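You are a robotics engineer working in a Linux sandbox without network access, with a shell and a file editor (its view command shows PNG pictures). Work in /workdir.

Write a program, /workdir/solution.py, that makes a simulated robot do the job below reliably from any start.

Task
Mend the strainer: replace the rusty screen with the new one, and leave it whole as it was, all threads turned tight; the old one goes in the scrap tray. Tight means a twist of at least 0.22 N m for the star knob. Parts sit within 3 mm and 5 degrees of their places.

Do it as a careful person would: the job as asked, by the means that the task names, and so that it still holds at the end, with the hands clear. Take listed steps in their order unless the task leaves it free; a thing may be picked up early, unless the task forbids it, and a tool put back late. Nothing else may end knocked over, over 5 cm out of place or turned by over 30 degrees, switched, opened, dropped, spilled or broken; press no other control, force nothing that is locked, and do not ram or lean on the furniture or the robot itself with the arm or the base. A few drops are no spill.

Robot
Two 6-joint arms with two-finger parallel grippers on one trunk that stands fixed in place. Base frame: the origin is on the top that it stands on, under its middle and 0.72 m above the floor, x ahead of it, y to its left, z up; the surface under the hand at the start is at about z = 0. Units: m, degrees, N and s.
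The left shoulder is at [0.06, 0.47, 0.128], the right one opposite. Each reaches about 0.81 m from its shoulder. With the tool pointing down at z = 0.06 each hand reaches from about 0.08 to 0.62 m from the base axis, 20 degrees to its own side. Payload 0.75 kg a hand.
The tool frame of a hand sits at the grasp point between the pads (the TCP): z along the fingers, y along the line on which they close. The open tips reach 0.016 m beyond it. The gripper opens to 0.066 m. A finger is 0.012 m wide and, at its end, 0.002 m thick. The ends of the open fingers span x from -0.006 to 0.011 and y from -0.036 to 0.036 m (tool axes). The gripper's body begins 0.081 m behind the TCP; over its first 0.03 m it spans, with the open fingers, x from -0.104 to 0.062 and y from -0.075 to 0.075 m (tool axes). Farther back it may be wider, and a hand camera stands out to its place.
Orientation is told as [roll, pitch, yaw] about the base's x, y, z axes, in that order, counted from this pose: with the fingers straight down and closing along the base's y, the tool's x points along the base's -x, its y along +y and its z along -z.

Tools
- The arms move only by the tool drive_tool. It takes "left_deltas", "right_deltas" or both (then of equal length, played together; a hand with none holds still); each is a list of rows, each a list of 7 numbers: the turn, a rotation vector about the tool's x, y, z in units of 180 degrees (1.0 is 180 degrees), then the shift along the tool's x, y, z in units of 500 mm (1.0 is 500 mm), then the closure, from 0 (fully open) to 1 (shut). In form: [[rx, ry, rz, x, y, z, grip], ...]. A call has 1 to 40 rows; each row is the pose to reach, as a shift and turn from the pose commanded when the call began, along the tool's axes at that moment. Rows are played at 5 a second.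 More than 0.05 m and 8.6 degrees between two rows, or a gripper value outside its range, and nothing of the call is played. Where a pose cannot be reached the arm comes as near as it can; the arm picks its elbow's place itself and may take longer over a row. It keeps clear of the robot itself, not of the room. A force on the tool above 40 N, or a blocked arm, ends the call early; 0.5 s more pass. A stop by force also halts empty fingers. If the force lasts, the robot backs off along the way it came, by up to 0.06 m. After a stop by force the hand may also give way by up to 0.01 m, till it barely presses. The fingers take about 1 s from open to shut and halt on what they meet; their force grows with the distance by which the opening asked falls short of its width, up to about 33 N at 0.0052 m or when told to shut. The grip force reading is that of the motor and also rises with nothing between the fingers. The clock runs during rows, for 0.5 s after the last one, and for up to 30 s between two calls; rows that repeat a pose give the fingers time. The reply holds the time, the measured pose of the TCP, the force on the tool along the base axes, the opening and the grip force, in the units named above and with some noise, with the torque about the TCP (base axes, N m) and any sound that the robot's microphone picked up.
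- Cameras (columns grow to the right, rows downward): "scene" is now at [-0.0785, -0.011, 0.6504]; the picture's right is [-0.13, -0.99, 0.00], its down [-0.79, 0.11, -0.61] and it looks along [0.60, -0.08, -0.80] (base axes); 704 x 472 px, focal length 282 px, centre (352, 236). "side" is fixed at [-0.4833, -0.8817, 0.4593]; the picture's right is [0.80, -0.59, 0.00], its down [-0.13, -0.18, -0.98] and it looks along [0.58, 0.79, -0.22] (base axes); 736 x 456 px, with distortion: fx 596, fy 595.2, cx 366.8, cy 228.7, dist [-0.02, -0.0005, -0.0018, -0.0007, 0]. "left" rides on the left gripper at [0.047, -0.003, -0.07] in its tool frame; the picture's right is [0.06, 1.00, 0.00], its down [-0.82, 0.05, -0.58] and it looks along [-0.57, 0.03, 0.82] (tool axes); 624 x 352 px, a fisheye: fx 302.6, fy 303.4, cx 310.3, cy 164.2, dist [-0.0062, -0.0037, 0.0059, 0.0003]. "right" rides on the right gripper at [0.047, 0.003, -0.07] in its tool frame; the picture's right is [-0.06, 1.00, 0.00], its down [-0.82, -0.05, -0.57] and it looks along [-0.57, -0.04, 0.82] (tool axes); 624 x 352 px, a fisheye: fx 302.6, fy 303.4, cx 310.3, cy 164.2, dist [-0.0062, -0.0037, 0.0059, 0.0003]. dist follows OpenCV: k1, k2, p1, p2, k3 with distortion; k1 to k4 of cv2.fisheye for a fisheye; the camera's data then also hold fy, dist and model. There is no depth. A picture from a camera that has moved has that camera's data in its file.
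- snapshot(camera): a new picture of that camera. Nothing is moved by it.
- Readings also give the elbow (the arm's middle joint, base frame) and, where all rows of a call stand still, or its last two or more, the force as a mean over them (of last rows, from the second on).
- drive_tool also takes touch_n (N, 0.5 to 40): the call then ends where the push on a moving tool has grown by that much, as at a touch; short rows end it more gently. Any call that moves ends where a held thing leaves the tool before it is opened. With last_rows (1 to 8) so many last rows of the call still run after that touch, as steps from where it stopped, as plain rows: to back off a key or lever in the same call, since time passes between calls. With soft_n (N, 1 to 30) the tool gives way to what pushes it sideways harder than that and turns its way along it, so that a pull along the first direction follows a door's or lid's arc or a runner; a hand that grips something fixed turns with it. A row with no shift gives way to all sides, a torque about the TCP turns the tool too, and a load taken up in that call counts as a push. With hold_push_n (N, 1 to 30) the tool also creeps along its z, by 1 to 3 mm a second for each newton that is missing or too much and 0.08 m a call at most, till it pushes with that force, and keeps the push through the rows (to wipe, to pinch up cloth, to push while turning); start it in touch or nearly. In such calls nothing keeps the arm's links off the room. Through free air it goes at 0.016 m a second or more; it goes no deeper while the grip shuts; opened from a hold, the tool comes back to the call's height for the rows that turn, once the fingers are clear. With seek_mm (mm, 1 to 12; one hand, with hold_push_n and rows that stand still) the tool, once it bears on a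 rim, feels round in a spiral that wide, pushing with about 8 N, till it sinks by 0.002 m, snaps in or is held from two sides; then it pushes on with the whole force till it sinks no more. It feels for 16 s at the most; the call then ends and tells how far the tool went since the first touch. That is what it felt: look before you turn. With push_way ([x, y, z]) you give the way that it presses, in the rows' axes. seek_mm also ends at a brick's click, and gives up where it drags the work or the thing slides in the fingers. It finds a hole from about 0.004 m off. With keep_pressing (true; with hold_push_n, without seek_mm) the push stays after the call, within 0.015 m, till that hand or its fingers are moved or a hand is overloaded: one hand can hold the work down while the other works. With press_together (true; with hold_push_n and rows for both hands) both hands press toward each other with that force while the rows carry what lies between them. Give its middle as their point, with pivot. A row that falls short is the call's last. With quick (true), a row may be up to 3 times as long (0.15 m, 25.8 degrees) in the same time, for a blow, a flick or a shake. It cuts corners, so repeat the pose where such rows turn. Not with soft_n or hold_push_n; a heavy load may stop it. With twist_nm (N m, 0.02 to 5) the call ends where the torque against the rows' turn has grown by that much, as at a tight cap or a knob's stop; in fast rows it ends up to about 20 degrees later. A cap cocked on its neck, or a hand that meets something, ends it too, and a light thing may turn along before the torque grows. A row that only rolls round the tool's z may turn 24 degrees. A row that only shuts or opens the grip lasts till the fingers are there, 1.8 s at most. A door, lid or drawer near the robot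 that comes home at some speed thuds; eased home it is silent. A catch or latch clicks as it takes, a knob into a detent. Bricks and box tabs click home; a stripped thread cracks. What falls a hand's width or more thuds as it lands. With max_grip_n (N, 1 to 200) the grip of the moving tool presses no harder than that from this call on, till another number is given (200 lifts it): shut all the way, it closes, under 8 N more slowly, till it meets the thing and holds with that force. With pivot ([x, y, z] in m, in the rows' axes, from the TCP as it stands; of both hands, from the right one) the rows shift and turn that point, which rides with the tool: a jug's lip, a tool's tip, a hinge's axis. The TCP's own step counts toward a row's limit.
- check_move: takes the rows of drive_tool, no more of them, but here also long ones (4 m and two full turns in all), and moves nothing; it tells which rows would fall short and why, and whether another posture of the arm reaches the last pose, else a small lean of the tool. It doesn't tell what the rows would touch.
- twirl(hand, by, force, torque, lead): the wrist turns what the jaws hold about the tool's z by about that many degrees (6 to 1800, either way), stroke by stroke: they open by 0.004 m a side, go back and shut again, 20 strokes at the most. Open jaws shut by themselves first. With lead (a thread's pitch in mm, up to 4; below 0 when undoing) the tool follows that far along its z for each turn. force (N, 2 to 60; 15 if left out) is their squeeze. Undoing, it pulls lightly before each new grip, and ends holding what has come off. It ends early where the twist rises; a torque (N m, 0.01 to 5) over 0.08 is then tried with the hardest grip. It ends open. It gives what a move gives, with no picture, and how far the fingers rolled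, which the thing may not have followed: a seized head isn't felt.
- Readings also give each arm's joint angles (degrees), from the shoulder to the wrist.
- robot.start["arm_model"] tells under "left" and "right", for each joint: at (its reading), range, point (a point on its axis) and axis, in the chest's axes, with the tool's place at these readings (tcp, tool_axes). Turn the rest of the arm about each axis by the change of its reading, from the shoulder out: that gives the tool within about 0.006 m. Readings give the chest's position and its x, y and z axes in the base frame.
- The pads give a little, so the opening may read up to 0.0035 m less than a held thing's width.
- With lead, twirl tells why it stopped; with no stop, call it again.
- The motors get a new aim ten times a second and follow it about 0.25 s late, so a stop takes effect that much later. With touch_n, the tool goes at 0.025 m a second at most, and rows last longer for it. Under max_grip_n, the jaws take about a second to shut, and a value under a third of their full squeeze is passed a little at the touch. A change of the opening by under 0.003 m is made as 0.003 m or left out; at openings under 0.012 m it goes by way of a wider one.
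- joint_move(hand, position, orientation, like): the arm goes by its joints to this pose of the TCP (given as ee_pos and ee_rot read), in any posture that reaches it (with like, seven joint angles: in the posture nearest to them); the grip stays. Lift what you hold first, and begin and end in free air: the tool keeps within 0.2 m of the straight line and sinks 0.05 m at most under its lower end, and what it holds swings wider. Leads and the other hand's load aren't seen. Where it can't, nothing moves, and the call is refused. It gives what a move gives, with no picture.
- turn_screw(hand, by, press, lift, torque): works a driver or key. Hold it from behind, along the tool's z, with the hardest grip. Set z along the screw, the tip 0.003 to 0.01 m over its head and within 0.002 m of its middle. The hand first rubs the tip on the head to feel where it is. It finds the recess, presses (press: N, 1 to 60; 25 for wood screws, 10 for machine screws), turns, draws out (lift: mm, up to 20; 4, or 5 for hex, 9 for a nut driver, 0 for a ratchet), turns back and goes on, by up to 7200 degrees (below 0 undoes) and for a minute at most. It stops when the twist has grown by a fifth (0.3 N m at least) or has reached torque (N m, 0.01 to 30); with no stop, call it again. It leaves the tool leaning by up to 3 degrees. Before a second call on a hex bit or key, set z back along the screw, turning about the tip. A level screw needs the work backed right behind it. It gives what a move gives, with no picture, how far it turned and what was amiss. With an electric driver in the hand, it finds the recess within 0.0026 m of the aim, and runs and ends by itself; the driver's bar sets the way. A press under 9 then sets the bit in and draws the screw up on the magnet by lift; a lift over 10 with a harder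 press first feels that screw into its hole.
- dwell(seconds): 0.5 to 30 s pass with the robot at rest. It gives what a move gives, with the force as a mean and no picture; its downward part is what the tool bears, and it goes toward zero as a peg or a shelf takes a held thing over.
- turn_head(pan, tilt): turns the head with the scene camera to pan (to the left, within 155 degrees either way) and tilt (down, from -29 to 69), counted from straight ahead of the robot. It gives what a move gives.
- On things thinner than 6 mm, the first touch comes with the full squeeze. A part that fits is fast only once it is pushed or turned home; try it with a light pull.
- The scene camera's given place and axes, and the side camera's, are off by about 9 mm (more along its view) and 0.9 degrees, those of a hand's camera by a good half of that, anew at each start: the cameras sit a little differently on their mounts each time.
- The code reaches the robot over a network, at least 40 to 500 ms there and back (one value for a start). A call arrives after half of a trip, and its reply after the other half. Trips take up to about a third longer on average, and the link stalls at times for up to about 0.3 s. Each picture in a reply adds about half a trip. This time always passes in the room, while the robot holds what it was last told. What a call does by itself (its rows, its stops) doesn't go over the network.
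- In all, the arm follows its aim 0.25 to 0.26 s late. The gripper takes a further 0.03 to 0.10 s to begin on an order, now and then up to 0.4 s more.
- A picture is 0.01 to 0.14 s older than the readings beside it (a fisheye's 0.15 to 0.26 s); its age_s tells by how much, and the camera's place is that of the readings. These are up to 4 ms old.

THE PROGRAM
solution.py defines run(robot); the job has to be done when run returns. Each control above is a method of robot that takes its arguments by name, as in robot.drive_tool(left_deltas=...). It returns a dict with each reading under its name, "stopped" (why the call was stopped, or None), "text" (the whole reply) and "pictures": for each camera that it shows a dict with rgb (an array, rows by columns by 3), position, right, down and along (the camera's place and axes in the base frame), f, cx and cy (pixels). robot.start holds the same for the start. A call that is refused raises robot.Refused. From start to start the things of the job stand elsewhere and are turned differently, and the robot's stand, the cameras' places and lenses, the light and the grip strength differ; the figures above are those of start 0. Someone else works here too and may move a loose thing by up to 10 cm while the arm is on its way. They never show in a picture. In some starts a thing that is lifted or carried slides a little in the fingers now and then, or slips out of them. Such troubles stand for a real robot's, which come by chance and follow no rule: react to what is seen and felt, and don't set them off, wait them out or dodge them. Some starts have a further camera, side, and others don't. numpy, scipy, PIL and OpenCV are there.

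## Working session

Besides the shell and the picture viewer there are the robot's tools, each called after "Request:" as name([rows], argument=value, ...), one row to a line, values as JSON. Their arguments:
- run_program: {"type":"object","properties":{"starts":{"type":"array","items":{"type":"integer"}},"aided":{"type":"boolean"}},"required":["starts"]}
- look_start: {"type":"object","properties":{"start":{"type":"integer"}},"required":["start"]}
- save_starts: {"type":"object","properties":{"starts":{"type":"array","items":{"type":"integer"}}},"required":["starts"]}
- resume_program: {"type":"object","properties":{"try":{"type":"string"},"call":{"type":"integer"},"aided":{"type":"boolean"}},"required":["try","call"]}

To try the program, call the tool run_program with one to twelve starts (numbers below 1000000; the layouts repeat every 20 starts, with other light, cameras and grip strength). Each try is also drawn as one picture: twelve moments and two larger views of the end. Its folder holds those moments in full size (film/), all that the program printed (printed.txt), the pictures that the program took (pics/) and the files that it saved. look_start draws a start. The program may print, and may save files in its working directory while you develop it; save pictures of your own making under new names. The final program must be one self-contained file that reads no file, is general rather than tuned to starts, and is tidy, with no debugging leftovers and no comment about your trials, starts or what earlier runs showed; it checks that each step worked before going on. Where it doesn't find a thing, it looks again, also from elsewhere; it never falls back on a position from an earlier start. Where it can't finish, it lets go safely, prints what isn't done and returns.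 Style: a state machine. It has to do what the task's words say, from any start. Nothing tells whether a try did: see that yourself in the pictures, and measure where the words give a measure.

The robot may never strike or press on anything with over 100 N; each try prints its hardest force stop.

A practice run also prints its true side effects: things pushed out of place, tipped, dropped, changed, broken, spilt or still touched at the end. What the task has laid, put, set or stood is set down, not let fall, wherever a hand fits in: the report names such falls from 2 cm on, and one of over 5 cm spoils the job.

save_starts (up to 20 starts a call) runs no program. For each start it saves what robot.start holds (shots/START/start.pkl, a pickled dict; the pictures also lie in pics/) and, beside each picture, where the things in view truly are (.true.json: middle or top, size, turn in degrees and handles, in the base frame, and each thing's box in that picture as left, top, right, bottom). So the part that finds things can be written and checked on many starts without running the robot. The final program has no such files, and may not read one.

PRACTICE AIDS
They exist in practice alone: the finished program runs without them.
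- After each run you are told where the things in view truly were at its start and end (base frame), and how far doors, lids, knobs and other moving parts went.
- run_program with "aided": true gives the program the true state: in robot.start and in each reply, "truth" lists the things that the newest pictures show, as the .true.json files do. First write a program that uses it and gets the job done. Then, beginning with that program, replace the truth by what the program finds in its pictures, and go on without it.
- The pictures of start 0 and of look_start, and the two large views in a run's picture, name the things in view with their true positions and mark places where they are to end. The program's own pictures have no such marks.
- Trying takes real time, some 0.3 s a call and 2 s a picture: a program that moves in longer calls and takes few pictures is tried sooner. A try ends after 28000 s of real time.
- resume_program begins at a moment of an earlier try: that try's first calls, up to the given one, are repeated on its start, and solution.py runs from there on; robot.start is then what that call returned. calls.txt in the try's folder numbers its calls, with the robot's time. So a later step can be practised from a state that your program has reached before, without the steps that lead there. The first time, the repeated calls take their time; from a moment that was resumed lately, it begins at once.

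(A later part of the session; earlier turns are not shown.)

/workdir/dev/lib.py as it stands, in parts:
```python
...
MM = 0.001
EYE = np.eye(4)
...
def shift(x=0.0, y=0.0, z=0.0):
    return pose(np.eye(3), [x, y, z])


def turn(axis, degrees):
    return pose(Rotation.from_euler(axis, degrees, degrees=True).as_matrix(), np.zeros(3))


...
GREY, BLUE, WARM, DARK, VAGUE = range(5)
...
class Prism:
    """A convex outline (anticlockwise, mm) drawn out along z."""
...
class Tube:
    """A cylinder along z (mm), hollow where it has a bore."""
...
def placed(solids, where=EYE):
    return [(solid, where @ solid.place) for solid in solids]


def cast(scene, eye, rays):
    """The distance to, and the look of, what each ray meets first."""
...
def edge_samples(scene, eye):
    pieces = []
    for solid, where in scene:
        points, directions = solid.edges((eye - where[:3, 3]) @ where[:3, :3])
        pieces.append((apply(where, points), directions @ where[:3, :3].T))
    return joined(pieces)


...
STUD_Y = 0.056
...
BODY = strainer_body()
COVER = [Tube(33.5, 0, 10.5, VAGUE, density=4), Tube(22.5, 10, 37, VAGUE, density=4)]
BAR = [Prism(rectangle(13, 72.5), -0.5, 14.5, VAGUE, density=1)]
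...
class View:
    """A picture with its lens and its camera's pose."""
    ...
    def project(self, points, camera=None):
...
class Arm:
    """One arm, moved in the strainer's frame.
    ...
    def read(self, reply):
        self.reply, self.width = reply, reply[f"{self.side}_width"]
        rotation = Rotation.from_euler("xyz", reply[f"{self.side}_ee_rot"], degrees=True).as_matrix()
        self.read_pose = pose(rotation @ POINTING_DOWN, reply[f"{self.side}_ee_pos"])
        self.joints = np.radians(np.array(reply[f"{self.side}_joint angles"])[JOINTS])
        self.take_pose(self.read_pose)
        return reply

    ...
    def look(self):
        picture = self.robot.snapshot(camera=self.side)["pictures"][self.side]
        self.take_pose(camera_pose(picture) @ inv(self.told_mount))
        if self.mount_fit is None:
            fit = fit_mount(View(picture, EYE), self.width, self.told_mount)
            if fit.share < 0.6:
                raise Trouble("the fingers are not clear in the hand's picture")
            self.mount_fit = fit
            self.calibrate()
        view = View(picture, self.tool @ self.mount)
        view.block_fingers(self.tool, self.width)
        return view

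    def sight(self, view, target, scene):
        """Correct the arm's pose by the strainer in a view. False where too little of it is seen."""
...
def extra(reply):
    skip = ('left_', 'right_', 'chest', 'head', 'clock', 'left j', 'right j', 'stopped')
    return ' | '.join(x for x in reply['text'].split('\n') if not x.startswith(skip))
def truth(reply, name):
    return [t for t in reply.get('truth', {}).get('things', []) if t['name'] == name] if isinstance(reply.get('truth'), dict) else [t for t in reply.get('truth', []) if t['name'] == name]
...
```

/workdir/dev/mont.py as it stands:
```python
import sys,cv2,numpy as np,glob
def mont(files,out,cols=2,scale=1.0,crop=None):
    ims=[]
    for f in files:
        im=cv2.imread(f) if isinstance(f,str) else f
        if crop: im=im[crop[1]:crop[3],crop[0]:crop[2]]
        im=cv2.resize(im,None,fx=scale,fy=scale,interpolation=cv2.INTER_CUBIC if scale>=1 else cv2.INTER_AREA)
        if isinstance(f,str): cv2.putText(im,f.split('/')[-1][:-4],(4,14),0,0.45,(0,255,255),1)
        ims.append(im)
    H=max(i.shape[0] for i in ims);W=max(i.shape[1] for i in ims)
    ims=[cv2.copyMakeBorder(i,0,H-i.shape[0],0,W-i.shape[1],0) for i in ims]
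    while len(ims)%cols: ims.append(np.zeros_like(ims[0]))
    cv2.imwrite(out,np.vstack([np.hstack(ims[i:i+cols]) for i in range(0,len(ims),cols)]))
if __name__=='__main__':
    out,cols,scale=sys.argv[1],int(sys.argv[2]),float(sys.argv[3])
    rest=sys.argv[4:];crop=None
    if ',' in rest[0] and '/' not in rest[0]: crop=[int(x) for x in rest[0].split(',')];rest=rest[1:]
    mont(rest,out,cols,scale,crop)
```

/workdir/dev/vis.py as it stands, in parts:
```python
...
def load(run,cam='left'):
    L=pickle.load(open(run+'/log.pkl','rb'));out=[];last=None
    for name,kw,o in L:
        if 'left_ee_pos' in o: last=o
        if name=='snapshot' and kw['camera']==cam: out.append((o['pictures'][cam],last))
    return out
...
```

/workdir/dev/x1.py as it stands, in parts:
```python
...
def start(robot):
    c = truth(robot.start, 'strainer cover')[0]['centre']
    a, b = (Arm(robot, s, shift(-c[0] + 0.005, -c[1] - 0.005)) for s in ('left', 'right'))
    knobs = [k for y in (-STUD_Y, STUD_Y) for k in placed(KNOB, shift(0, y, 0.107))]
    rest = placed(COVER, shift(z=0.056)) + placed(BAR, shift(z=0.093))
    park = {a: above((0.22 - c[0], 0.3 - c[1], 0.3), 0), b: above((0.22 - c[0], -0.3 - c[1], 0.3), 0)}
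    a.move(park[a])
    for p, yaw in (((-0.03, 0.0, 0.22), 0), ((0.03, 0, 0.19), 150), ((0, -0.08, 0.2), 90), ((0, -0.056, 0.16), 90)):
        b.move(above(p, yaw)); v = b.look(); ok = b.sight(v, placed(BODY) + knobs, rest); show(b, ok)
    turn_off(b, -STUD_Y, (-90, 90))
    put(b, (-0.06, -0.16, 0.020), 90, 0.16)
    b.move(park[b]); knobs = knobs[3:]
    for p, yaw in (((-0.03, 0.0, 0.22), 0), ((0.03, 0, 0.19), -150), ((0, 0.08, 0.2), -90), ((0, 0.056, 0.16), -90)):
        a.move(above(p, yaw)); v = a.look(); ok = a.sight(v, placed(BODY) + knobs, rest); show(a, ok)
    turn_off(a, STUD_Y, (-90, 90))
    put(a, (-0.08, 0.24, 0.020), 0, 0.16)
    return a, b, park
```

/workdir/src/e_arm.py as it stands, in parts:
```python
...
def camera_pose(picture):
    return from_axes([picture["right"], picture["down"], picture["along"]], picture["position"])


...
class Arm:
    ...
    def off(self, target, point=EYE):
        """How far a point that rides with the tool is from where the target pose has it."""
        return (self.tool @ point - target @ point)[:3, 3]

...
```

```bash
cd /workdir; head -24 runs/014_start8/printed.txt | cut -c1-150; ls runs/014_start8/pics/*.png | tail -16;  python3 dev/mont.py view/m1.png 3 1 $(ls runs/014_start8/pics/*left.png | tail -15)
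```

```text
3 True [-35.1   8.7 212.5] tilt [ 2.  -0.5] yaw 1.7 F [-2.0, -11.7, -4.4] Tz 0.06 w 0.066   
5 True [ 29.    0.1 187.3] tilt [ 0.  -0.4] yaw 149.8 F [-3.2, -11.0, -3.6] Tz -0.05 w 0.066   
7 True [  2.1 -76.3 202.7] tilt [0.2 0.3] yaw 90.2 F [4.6, 10.3, 2.8] Tz 0.03 w 0.066   
9 True [  0.5 -55.4 161.1] tilt [-0.  -0.2] yaw 89.8 F [1.1, 1.4, 4.4] Tz 0.04 w 0.066   
93 off after 13 [ -0.5 -57.6 140.9] tilt [-0.  0.] yaw 90.0 F [-0.6, 0.5, -5.5] Tz -0.03 w 0.0312   
96 put [ -59.4 -158.2   21.1] tilt [0.3 0.4] yaw 89.7 F [-1.0, -0.7, 16.1] Tz 0.03 w 0.0312   
101 True [-37.2  -4.4 209.1] tilt [ 1.8 -1.2] yaw 2.0 F [-2.9, 14.4, -5.2] Tz -0.01 w 0.066   
103 True [ 29.7  -2.1 186.3] tilt [-0.   0.8] yaw -149.9 F [-5.3, 13.7, -5.5] Tz 0.01 w 0.066   
105 True [ -0.2  77.6 200.2] tilt [ 0.3 -0.2] yaw -90.2 F [3.3, -10.6, 2.7] Tz -0.03 w 0.066   
107 True [  1.5  56.8 160.2] tilt [ 0.  -0.1] yaw -89.8 F [0.9, -0.7, 2.7] Tz -0.02 w 0.066   
202 off after 13 [ -0.5  57.2 143.5] tilt [-0.2  0.6] yaw 89.7 F [0.6, 0.7, -5.1] Tz -0.02 w 0.031   
205 put [-78.6 238.   21. ] tilt [ 0.5 -0.7] yaw 0.2 F [-0.1, 2.7, 20.5] Tz 0.0 w 0.0308   
207 MARK [-79.9 240.7 160.3] tilt [ 0.1 -0.3] yaw 0.1 F [0.2, -1.3, -6.5] Tz 0.03 w 0.066   
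219 at bar [  0.2  -0.4 114.6] tilt [ 0.1 -0.2] yaw -90.0 F [-0.5, -1.8, 3.5] Tz -0.01 w 0.0448   
220 grip [  0.1  -0.  113.3] tilt [-0.1 -0.2] yaw -89.8 F [-0.6, 0.1, 6.3] Tz 0.0 w 0.0246   
222 lift [ -0.7   1.  117.4] tilt [-0.2  0.3] yaw -89.8 F [-0.9, 0.5, -8.8] Tz 0.02 w 0.0246   [([0.199, 0.001, 0.104], -90.0, 0)]
223 wiggle [  1.4   0.5 120.1] tilt [-0.3  0. ] yaw -89.8 F [-3.3, 5.1, -8.0] Tz 0.08 w 0.0246   
224 wiggle [ -1.   0. 119.] tilt [0.2 0.2] yaw -89.9 F [7.4, -15.0, -1.3] Tz -0.06 w 0.0246   
225 wiggle [ -1.   -0.1 119.3] tilt [0.1 0.1] yaw -89.9 F [0.4, -1.0, -6.1] Tz 0.01 w 0.0246   
226 wiggle [ -1.    1.3 117.3] tilt [ 0.2 -1.2] yaw -90.0 F [8.6, -34.3, -4.8] Tz 0.03 w 0.0246   
227 wiggle [  0.1  -1.3 133.4] tilt [0.1 0. ] yaw -90.1 F [-7.8, 29.7, -5.7] Tz -0.13 w 0.0246   
228 wiggle [  0.6  -1.2 123.9] tilt [ 0.1 -0.3] yaw -90.2 F [3.1, -10.4, -0.3] Tz -0.01 w 0.0246   
229 wiggle [  0.   -0.9 123.1] tilt [ 0.1 -0.2] yaw -91.8 F [3.4, -9.1, -3.5] Tz 0.56 w 0.0246   
230 wiggle [  0.1  -0.6 123.1] tilt [ 0.1 -0.1] yaw -88.3 F [5.6, -13.2, 2.5] Tz -0.55 w 0.0246   
runs/014_start8/pics/247_left.png
runs/014_start8/pics/250_left.png
runs/014_start8/pics/252_left.png
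runs/014_start8/pics/260_left.png
runs/014_start8/pics/273_left.png
runs/014_start8/pics/275_left.png
runs/014_start8/pics/281_left.png
runs/014_start8/pics/283_left.png
runs/014_start8/pics/285_left.png
runs/014_start8/pics/287_left.png
runs/014_start8/pics/292_left.png
runs/014_start8/pics/295_left.png
runs/014_start8/pics/300_left.png
runs/014_start8/pics/302_left.png
runs/014_start8/pics/304_left.png
runs/014_start8/pics/307_left.png
```

View /workdir/view/m1.png

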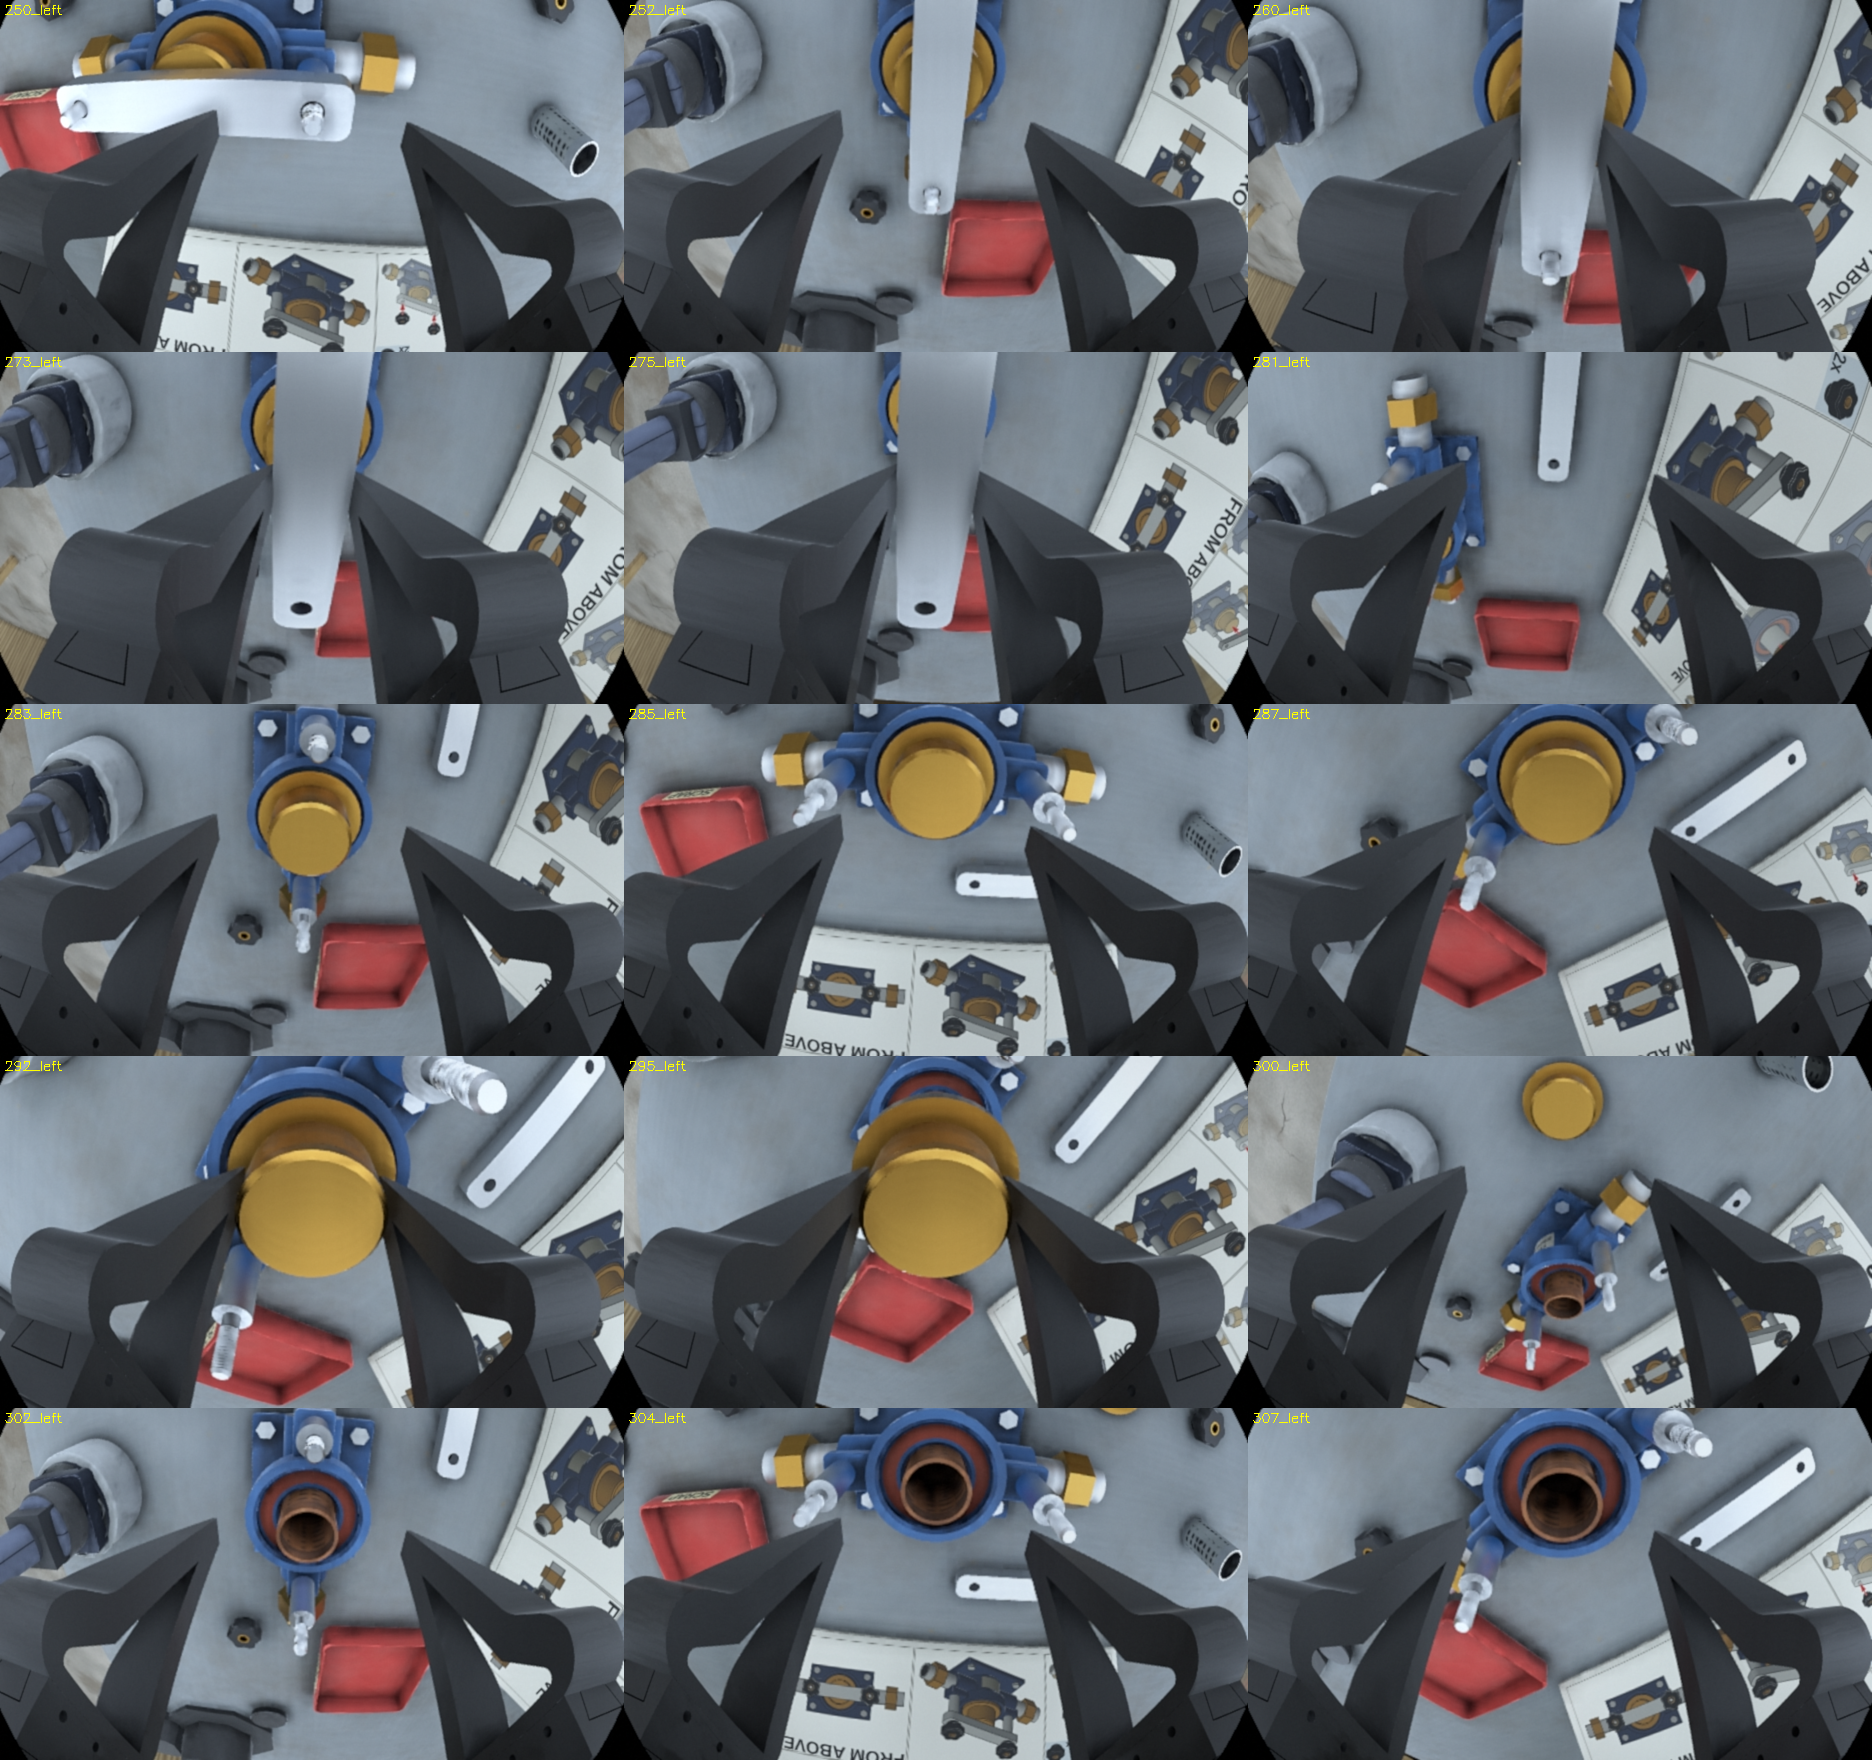

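```bash
cd /workdir
cat > dev/off.py <<'EOF'
import sys; sys.path.insert(0,'/workdir/dev')
from lib import *
from mont import mont
def views(run, centre=None, extra=lambda i: []):
    log=pickle.load(open(f'/workdir/runs/{run}/log.pkl','rb'))
    c=centre or truth(log[0][2],'strainer cover')[0]['centre']
    class R:
        start=log[0][2]; cur=None
        def snapshot(s,camera): return s.cur
    r=R(); arms={s:Arm(r,s,shift(-c[0],-c[1])) for s in ('left','right')}; out={}
    for i,(name,kw,o) in enumerate(log):
        if name=='snapshot':
            if kw['camera'] not in arms: continue
            a=arms[kw['camera']]; r.cur=o; v=a.look(); ok=a.sight(v,placed(BODY),extra(i))
            v.tool=a.tool; v.width=a.width; v.ok=ok; v.truth=o.get('truth'); out[i]=v
        elif i:
            for a in arms.values(): a.read(o)
    return out
def draw(v,scene,scale=3,crop=None,hidden=False,dots=[]):
    im=cv2.resize(v.rgb[...,::-1],None,fx=scale,fy=scale,interpolation=cv2.INTER_CUBIC); eye=v.camera[:3,3]
    if scene:
        p,_=edge_samples(scene,eye); d=norm(p-eye,axis=1)
        if not hidden: p=p[cast(scene,eye,(p-eye)/d[:,None])[0]>d-MM]
        for u in v.project(p): cv2.circle(im,tuple(((u+.5)*scale-.5).round().astype(int).tolist()),1,(0,255,0),-1)
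    for u in dots: cv2.circle(im,tuple(((u+.5)*scale-.5).round().astype(int).tolist()),1,(255,0,255),-1)
    return im if crop is None else im[crop[1]*scale:crop[3]*scale,crop[0]*scale:crop[2]*scale]
EOF
cat > dev/t15.py <<'EOF'
from off import *
V=views('014_start8',extra=lambda i:(placed(COVER,shift(z=.056)) if i<254 else [])+(placed(BAR,shift(z=.093)) if i<235 else []))
print({i:v.ok for i,v in V.items()})
pickle.dump(V,open('/workdir/dev/V14.pkl','wb'))
EOF
python3 dev/t15.py
cat > dev/t16.py <<'EOF'
from off import *
V=pickle.load(open('/workdir/dev/V14.pkl','rb'))
studs=[Tube(r,lo,hi,GREY,shift(y=y),density=24) for y in(-STUD_Y,STUD_Y) for r,lo,hi in((8,55,93),(4,93,120.5))]
body=[Tube(39.7,44.7,62.4,BLUE,bore=33.5,density=48),Tube(33.5,44,56,BLUE,bore=19,density=48)]+studs
scr=[Tube(17.5,16,83,GREY,bore=15.5,density=40)]
cov=[Tube(32,56,62,WARM,density=48),Tube(23.3,62,93,WARM,density=48)]
mont([draw(V[250],placed(body+cov),3,(180,0,520,340)),draw(V[264],placed(body+scr),3,(170,0,510,260)),draw(V[244],placed(body+cov),3,(160,0,500,170)),draw(V[262],placed(body+scr),3,(160,0,500,170))],'/workdir/view/m1.png',2)
EOF
python3 dev/t16.py
```

```text
{3: True, 5: True, 7: True, 9: True, 101: True, 103: True, 105: True, 107: True, 209: True, 211: True, 213: True, 221: True, 233: True, 235: False, 240: True, 242: True, 244: True, 246: True, 250: False, 253: False, 258: True, 260: True, 262: True, 264: True}
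```

View /workdir/view/m1.png

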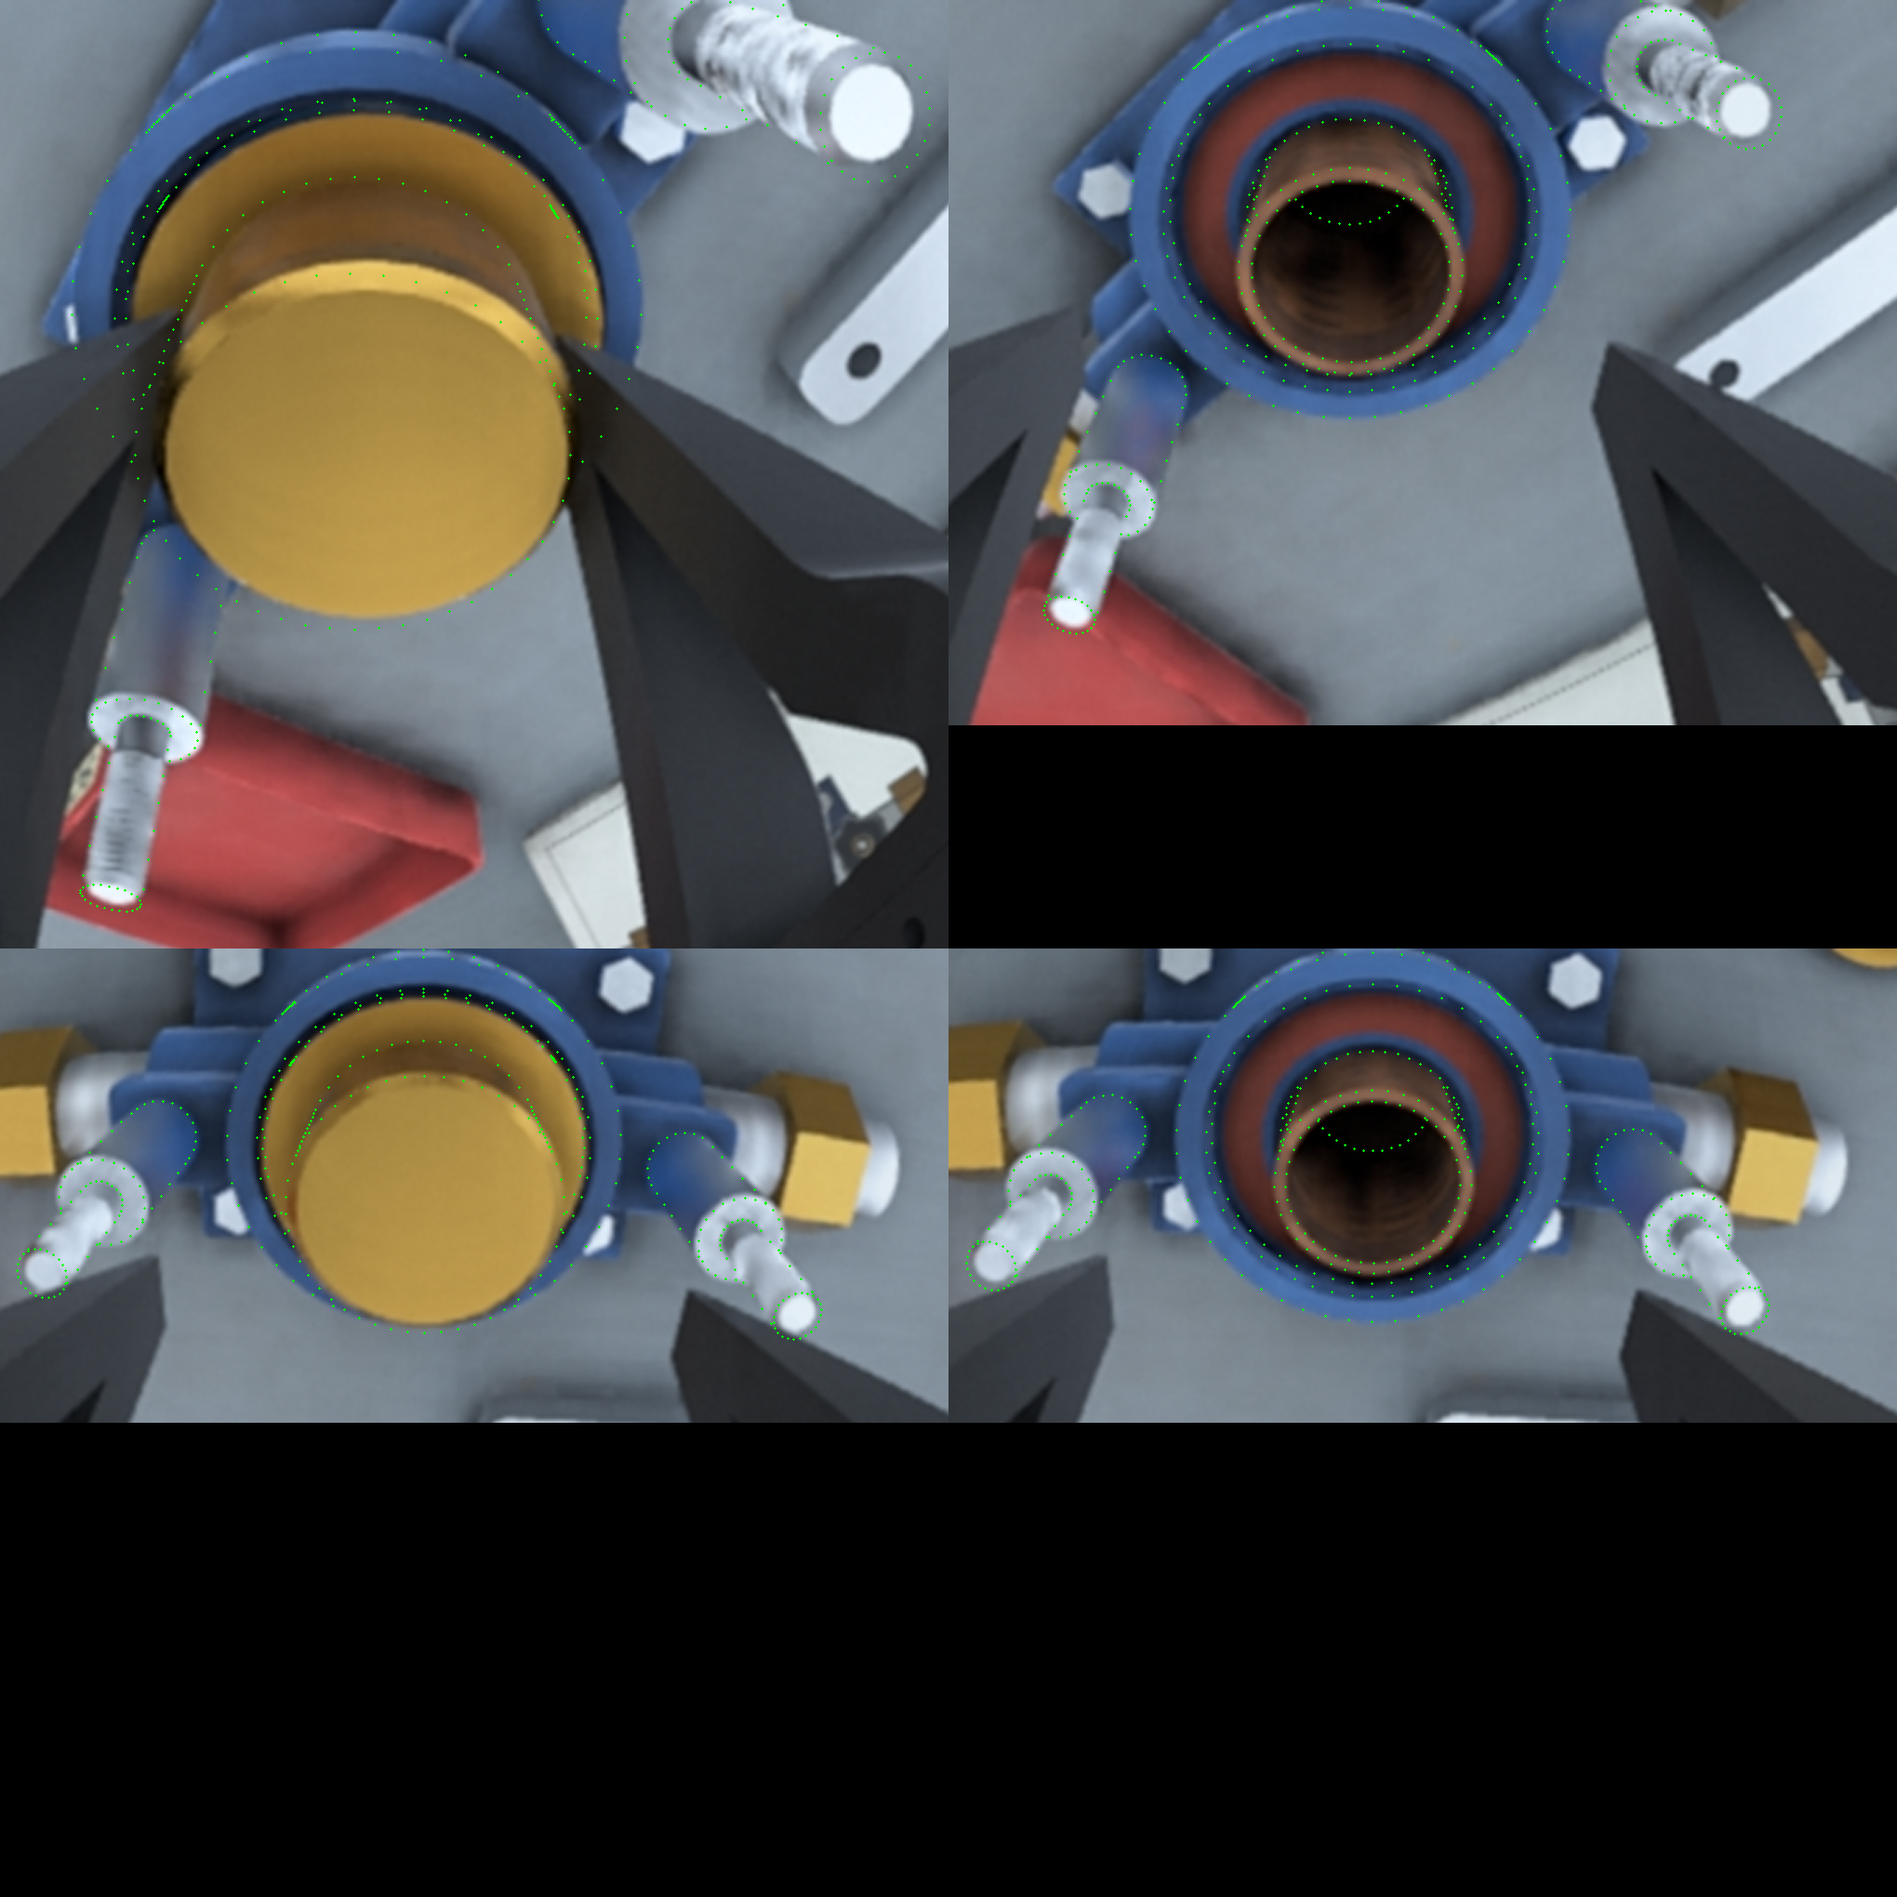

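```bash
cd /workdir
python3 dev/mont.py view/m1.png 4 0.62 $(for i in 1 2 5 6 9 10 11 13 14 16 17 19; do echo shots/$i/pics/000_scene.png; done)
```

```text
(no output)
```

View /workdir/view/m1.png

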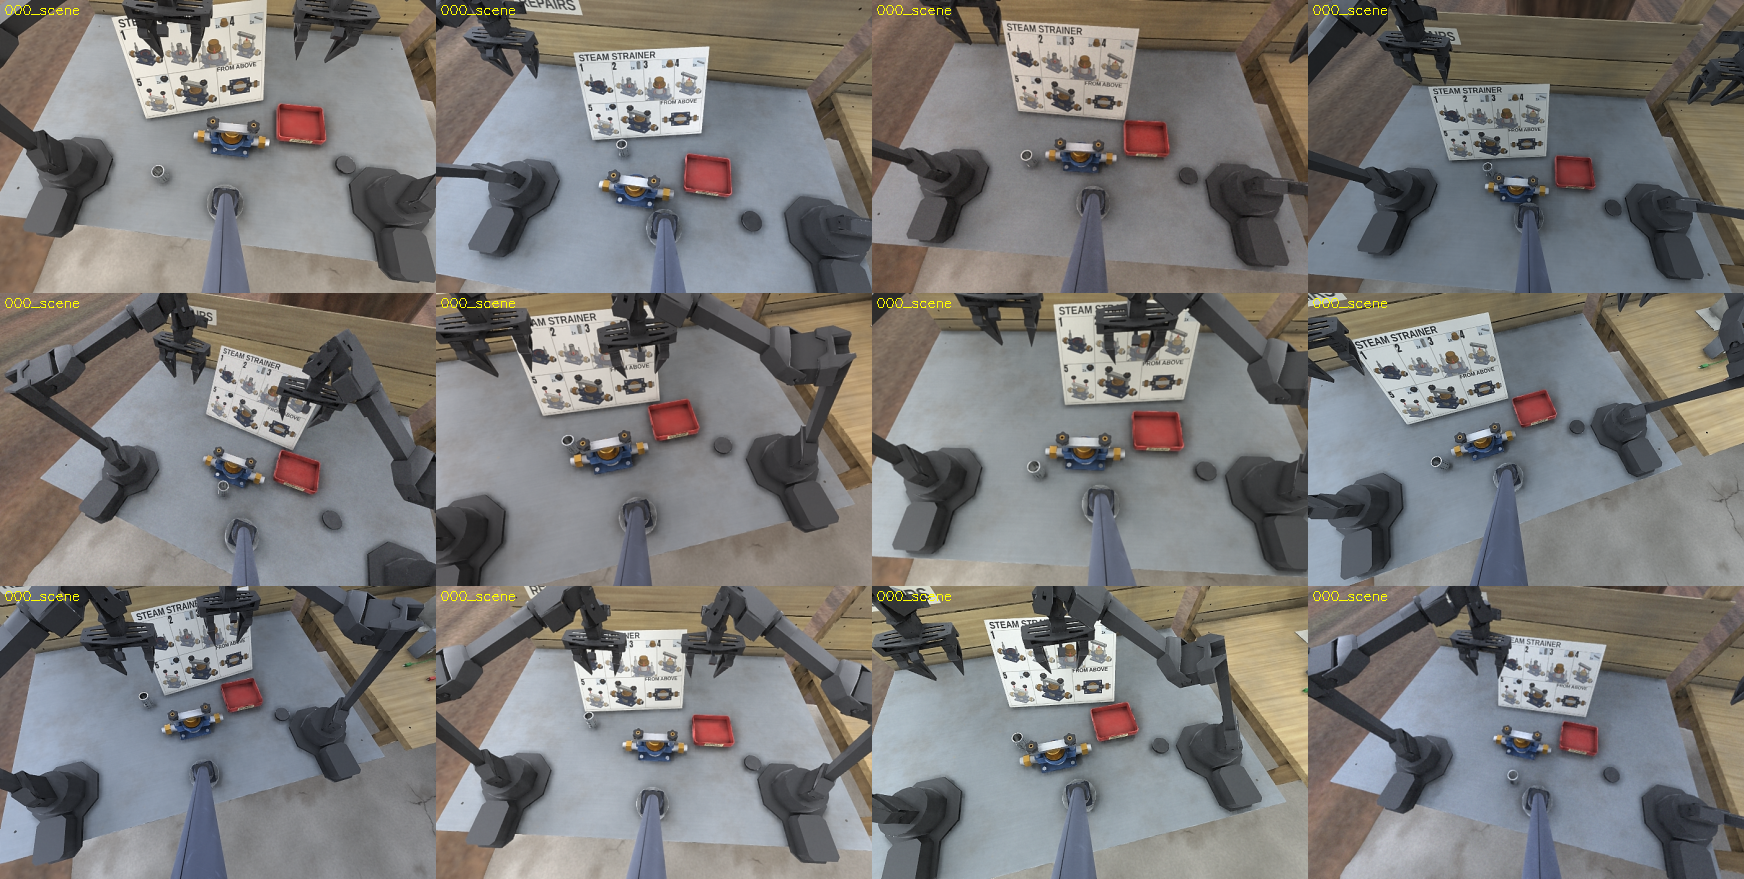

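```bash
cd /workdir && ls runs/014_start8/film; cat > dev/t17.py <<'EOF'
from off import *
import glob
ims=[]
for s in range(20):
    st=pickle.load(open(f'/workdir/shots/{s}/start.pkl','rb'))
    if 'side' not in st['pictures']: continue
    class R: start=st
    v=View(st['pictures']['side'],camera_pose(st['pictures']['side']))
    sc=[]
    for side in('left','right'):
        a=Arm(R,side,EYE); sc+=placed([Prism([(-104,-75),(62,-75),(62,75),(-104,75)],-111,-81,GREY,density=12)],a.tool)
    sc+=placed([Tube(45,0,40,GREY),Tube(25,0,500,GREY,turn('y',-8),density=40)])
    ims.append(draw(v,sc,2,(130,0,600,400),hidden=True)); print(s,st['pictures']['side']['position'],st['pictures']['scene']['position'],st['head pan, tilt'])
mont(ims[:2],'/workdir/view/m1.png',2)
EOF
python3 dev/t17.py
```

```text
00_0s.png
01_29s.png
02_54s.png
03_79s.png
04_101s.png
05_129s.png
06_162s.png
07_202s.png
08_254s.png
09_314s.png
10_391s.png
11_460s.png
0 [-0.48 -0.88  0.46] [-0.08 -0.01  0.65] [-7.7, 52.7]
1 [-0.37  0.69  0.36] [-0.1   0.01  0.63] [7.2, 66.1]
2 [-0.4   0.69  0.58] [-0.09  0.01  0.64] [8.4, 59.2]
3 [-0.77 -0.67  0.4 ] [-0.09  0.01  0.64] [7.0, 64.0]
4 [-0.4  -0.78  0.52] [-0.09  0.    0.64] [2.1, 64.0]
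5 [-0.44  0.59  0.37] [-0.09  0.    0.63] [3.8, 64.7]
6 [-0.5   0.58  0.38] [-0.08  0.    0.64] [3.6, 56.9]
7 [-0.42  0.69  0.61] [-0.09 -0.02  0.64] [-19.2, 58.4]
8 [-0.26  0.65  0.53] [-0.08 -0.01  0.65] [-6.7, 50.2]
9 [-0.47 -0.83  0.68] [-0.09  0.03  0.65] [21.9, 55.0]
10 [-0.25  0.58  0.53] [-0.09 -0.02  0.64] [-12.6, 62.4]
11 [-0.28  0.69  0.33] [-0.09  0.    0.63] [2.3, 64.9]
12 [-0.43 -0.51  0.38] [-0.08  0.    0.65] [2.1, 56.0]
13 [-0.33 -0.82  0.5 ] [-0.1  -0.02  0.63] [-18.0, 68.8]
14 [-0.26 -0.68  0.46] [-0.1  -0.02  0.63] [-14.5, 66.4]
15 [-0.7   0.51  0.69] [-0.1  -0.02  0.63] [-14.3, 68.1]
16 [-0.34  0.6   0.49] [-0.09  0.    0.64] [1.8, 60.4]
17 [-0.49  0.88  0.61] [-0.09 -0.01  0.64] [-12.6, 63.4]
18 [-0.68  0.92  0.66] [-0.1  -0.01  0.63] [-11.2, 67.1]
19 [-0.78  0.61  0.69] [-0.09  0.02  0.64] [13.1, 59.3]
```

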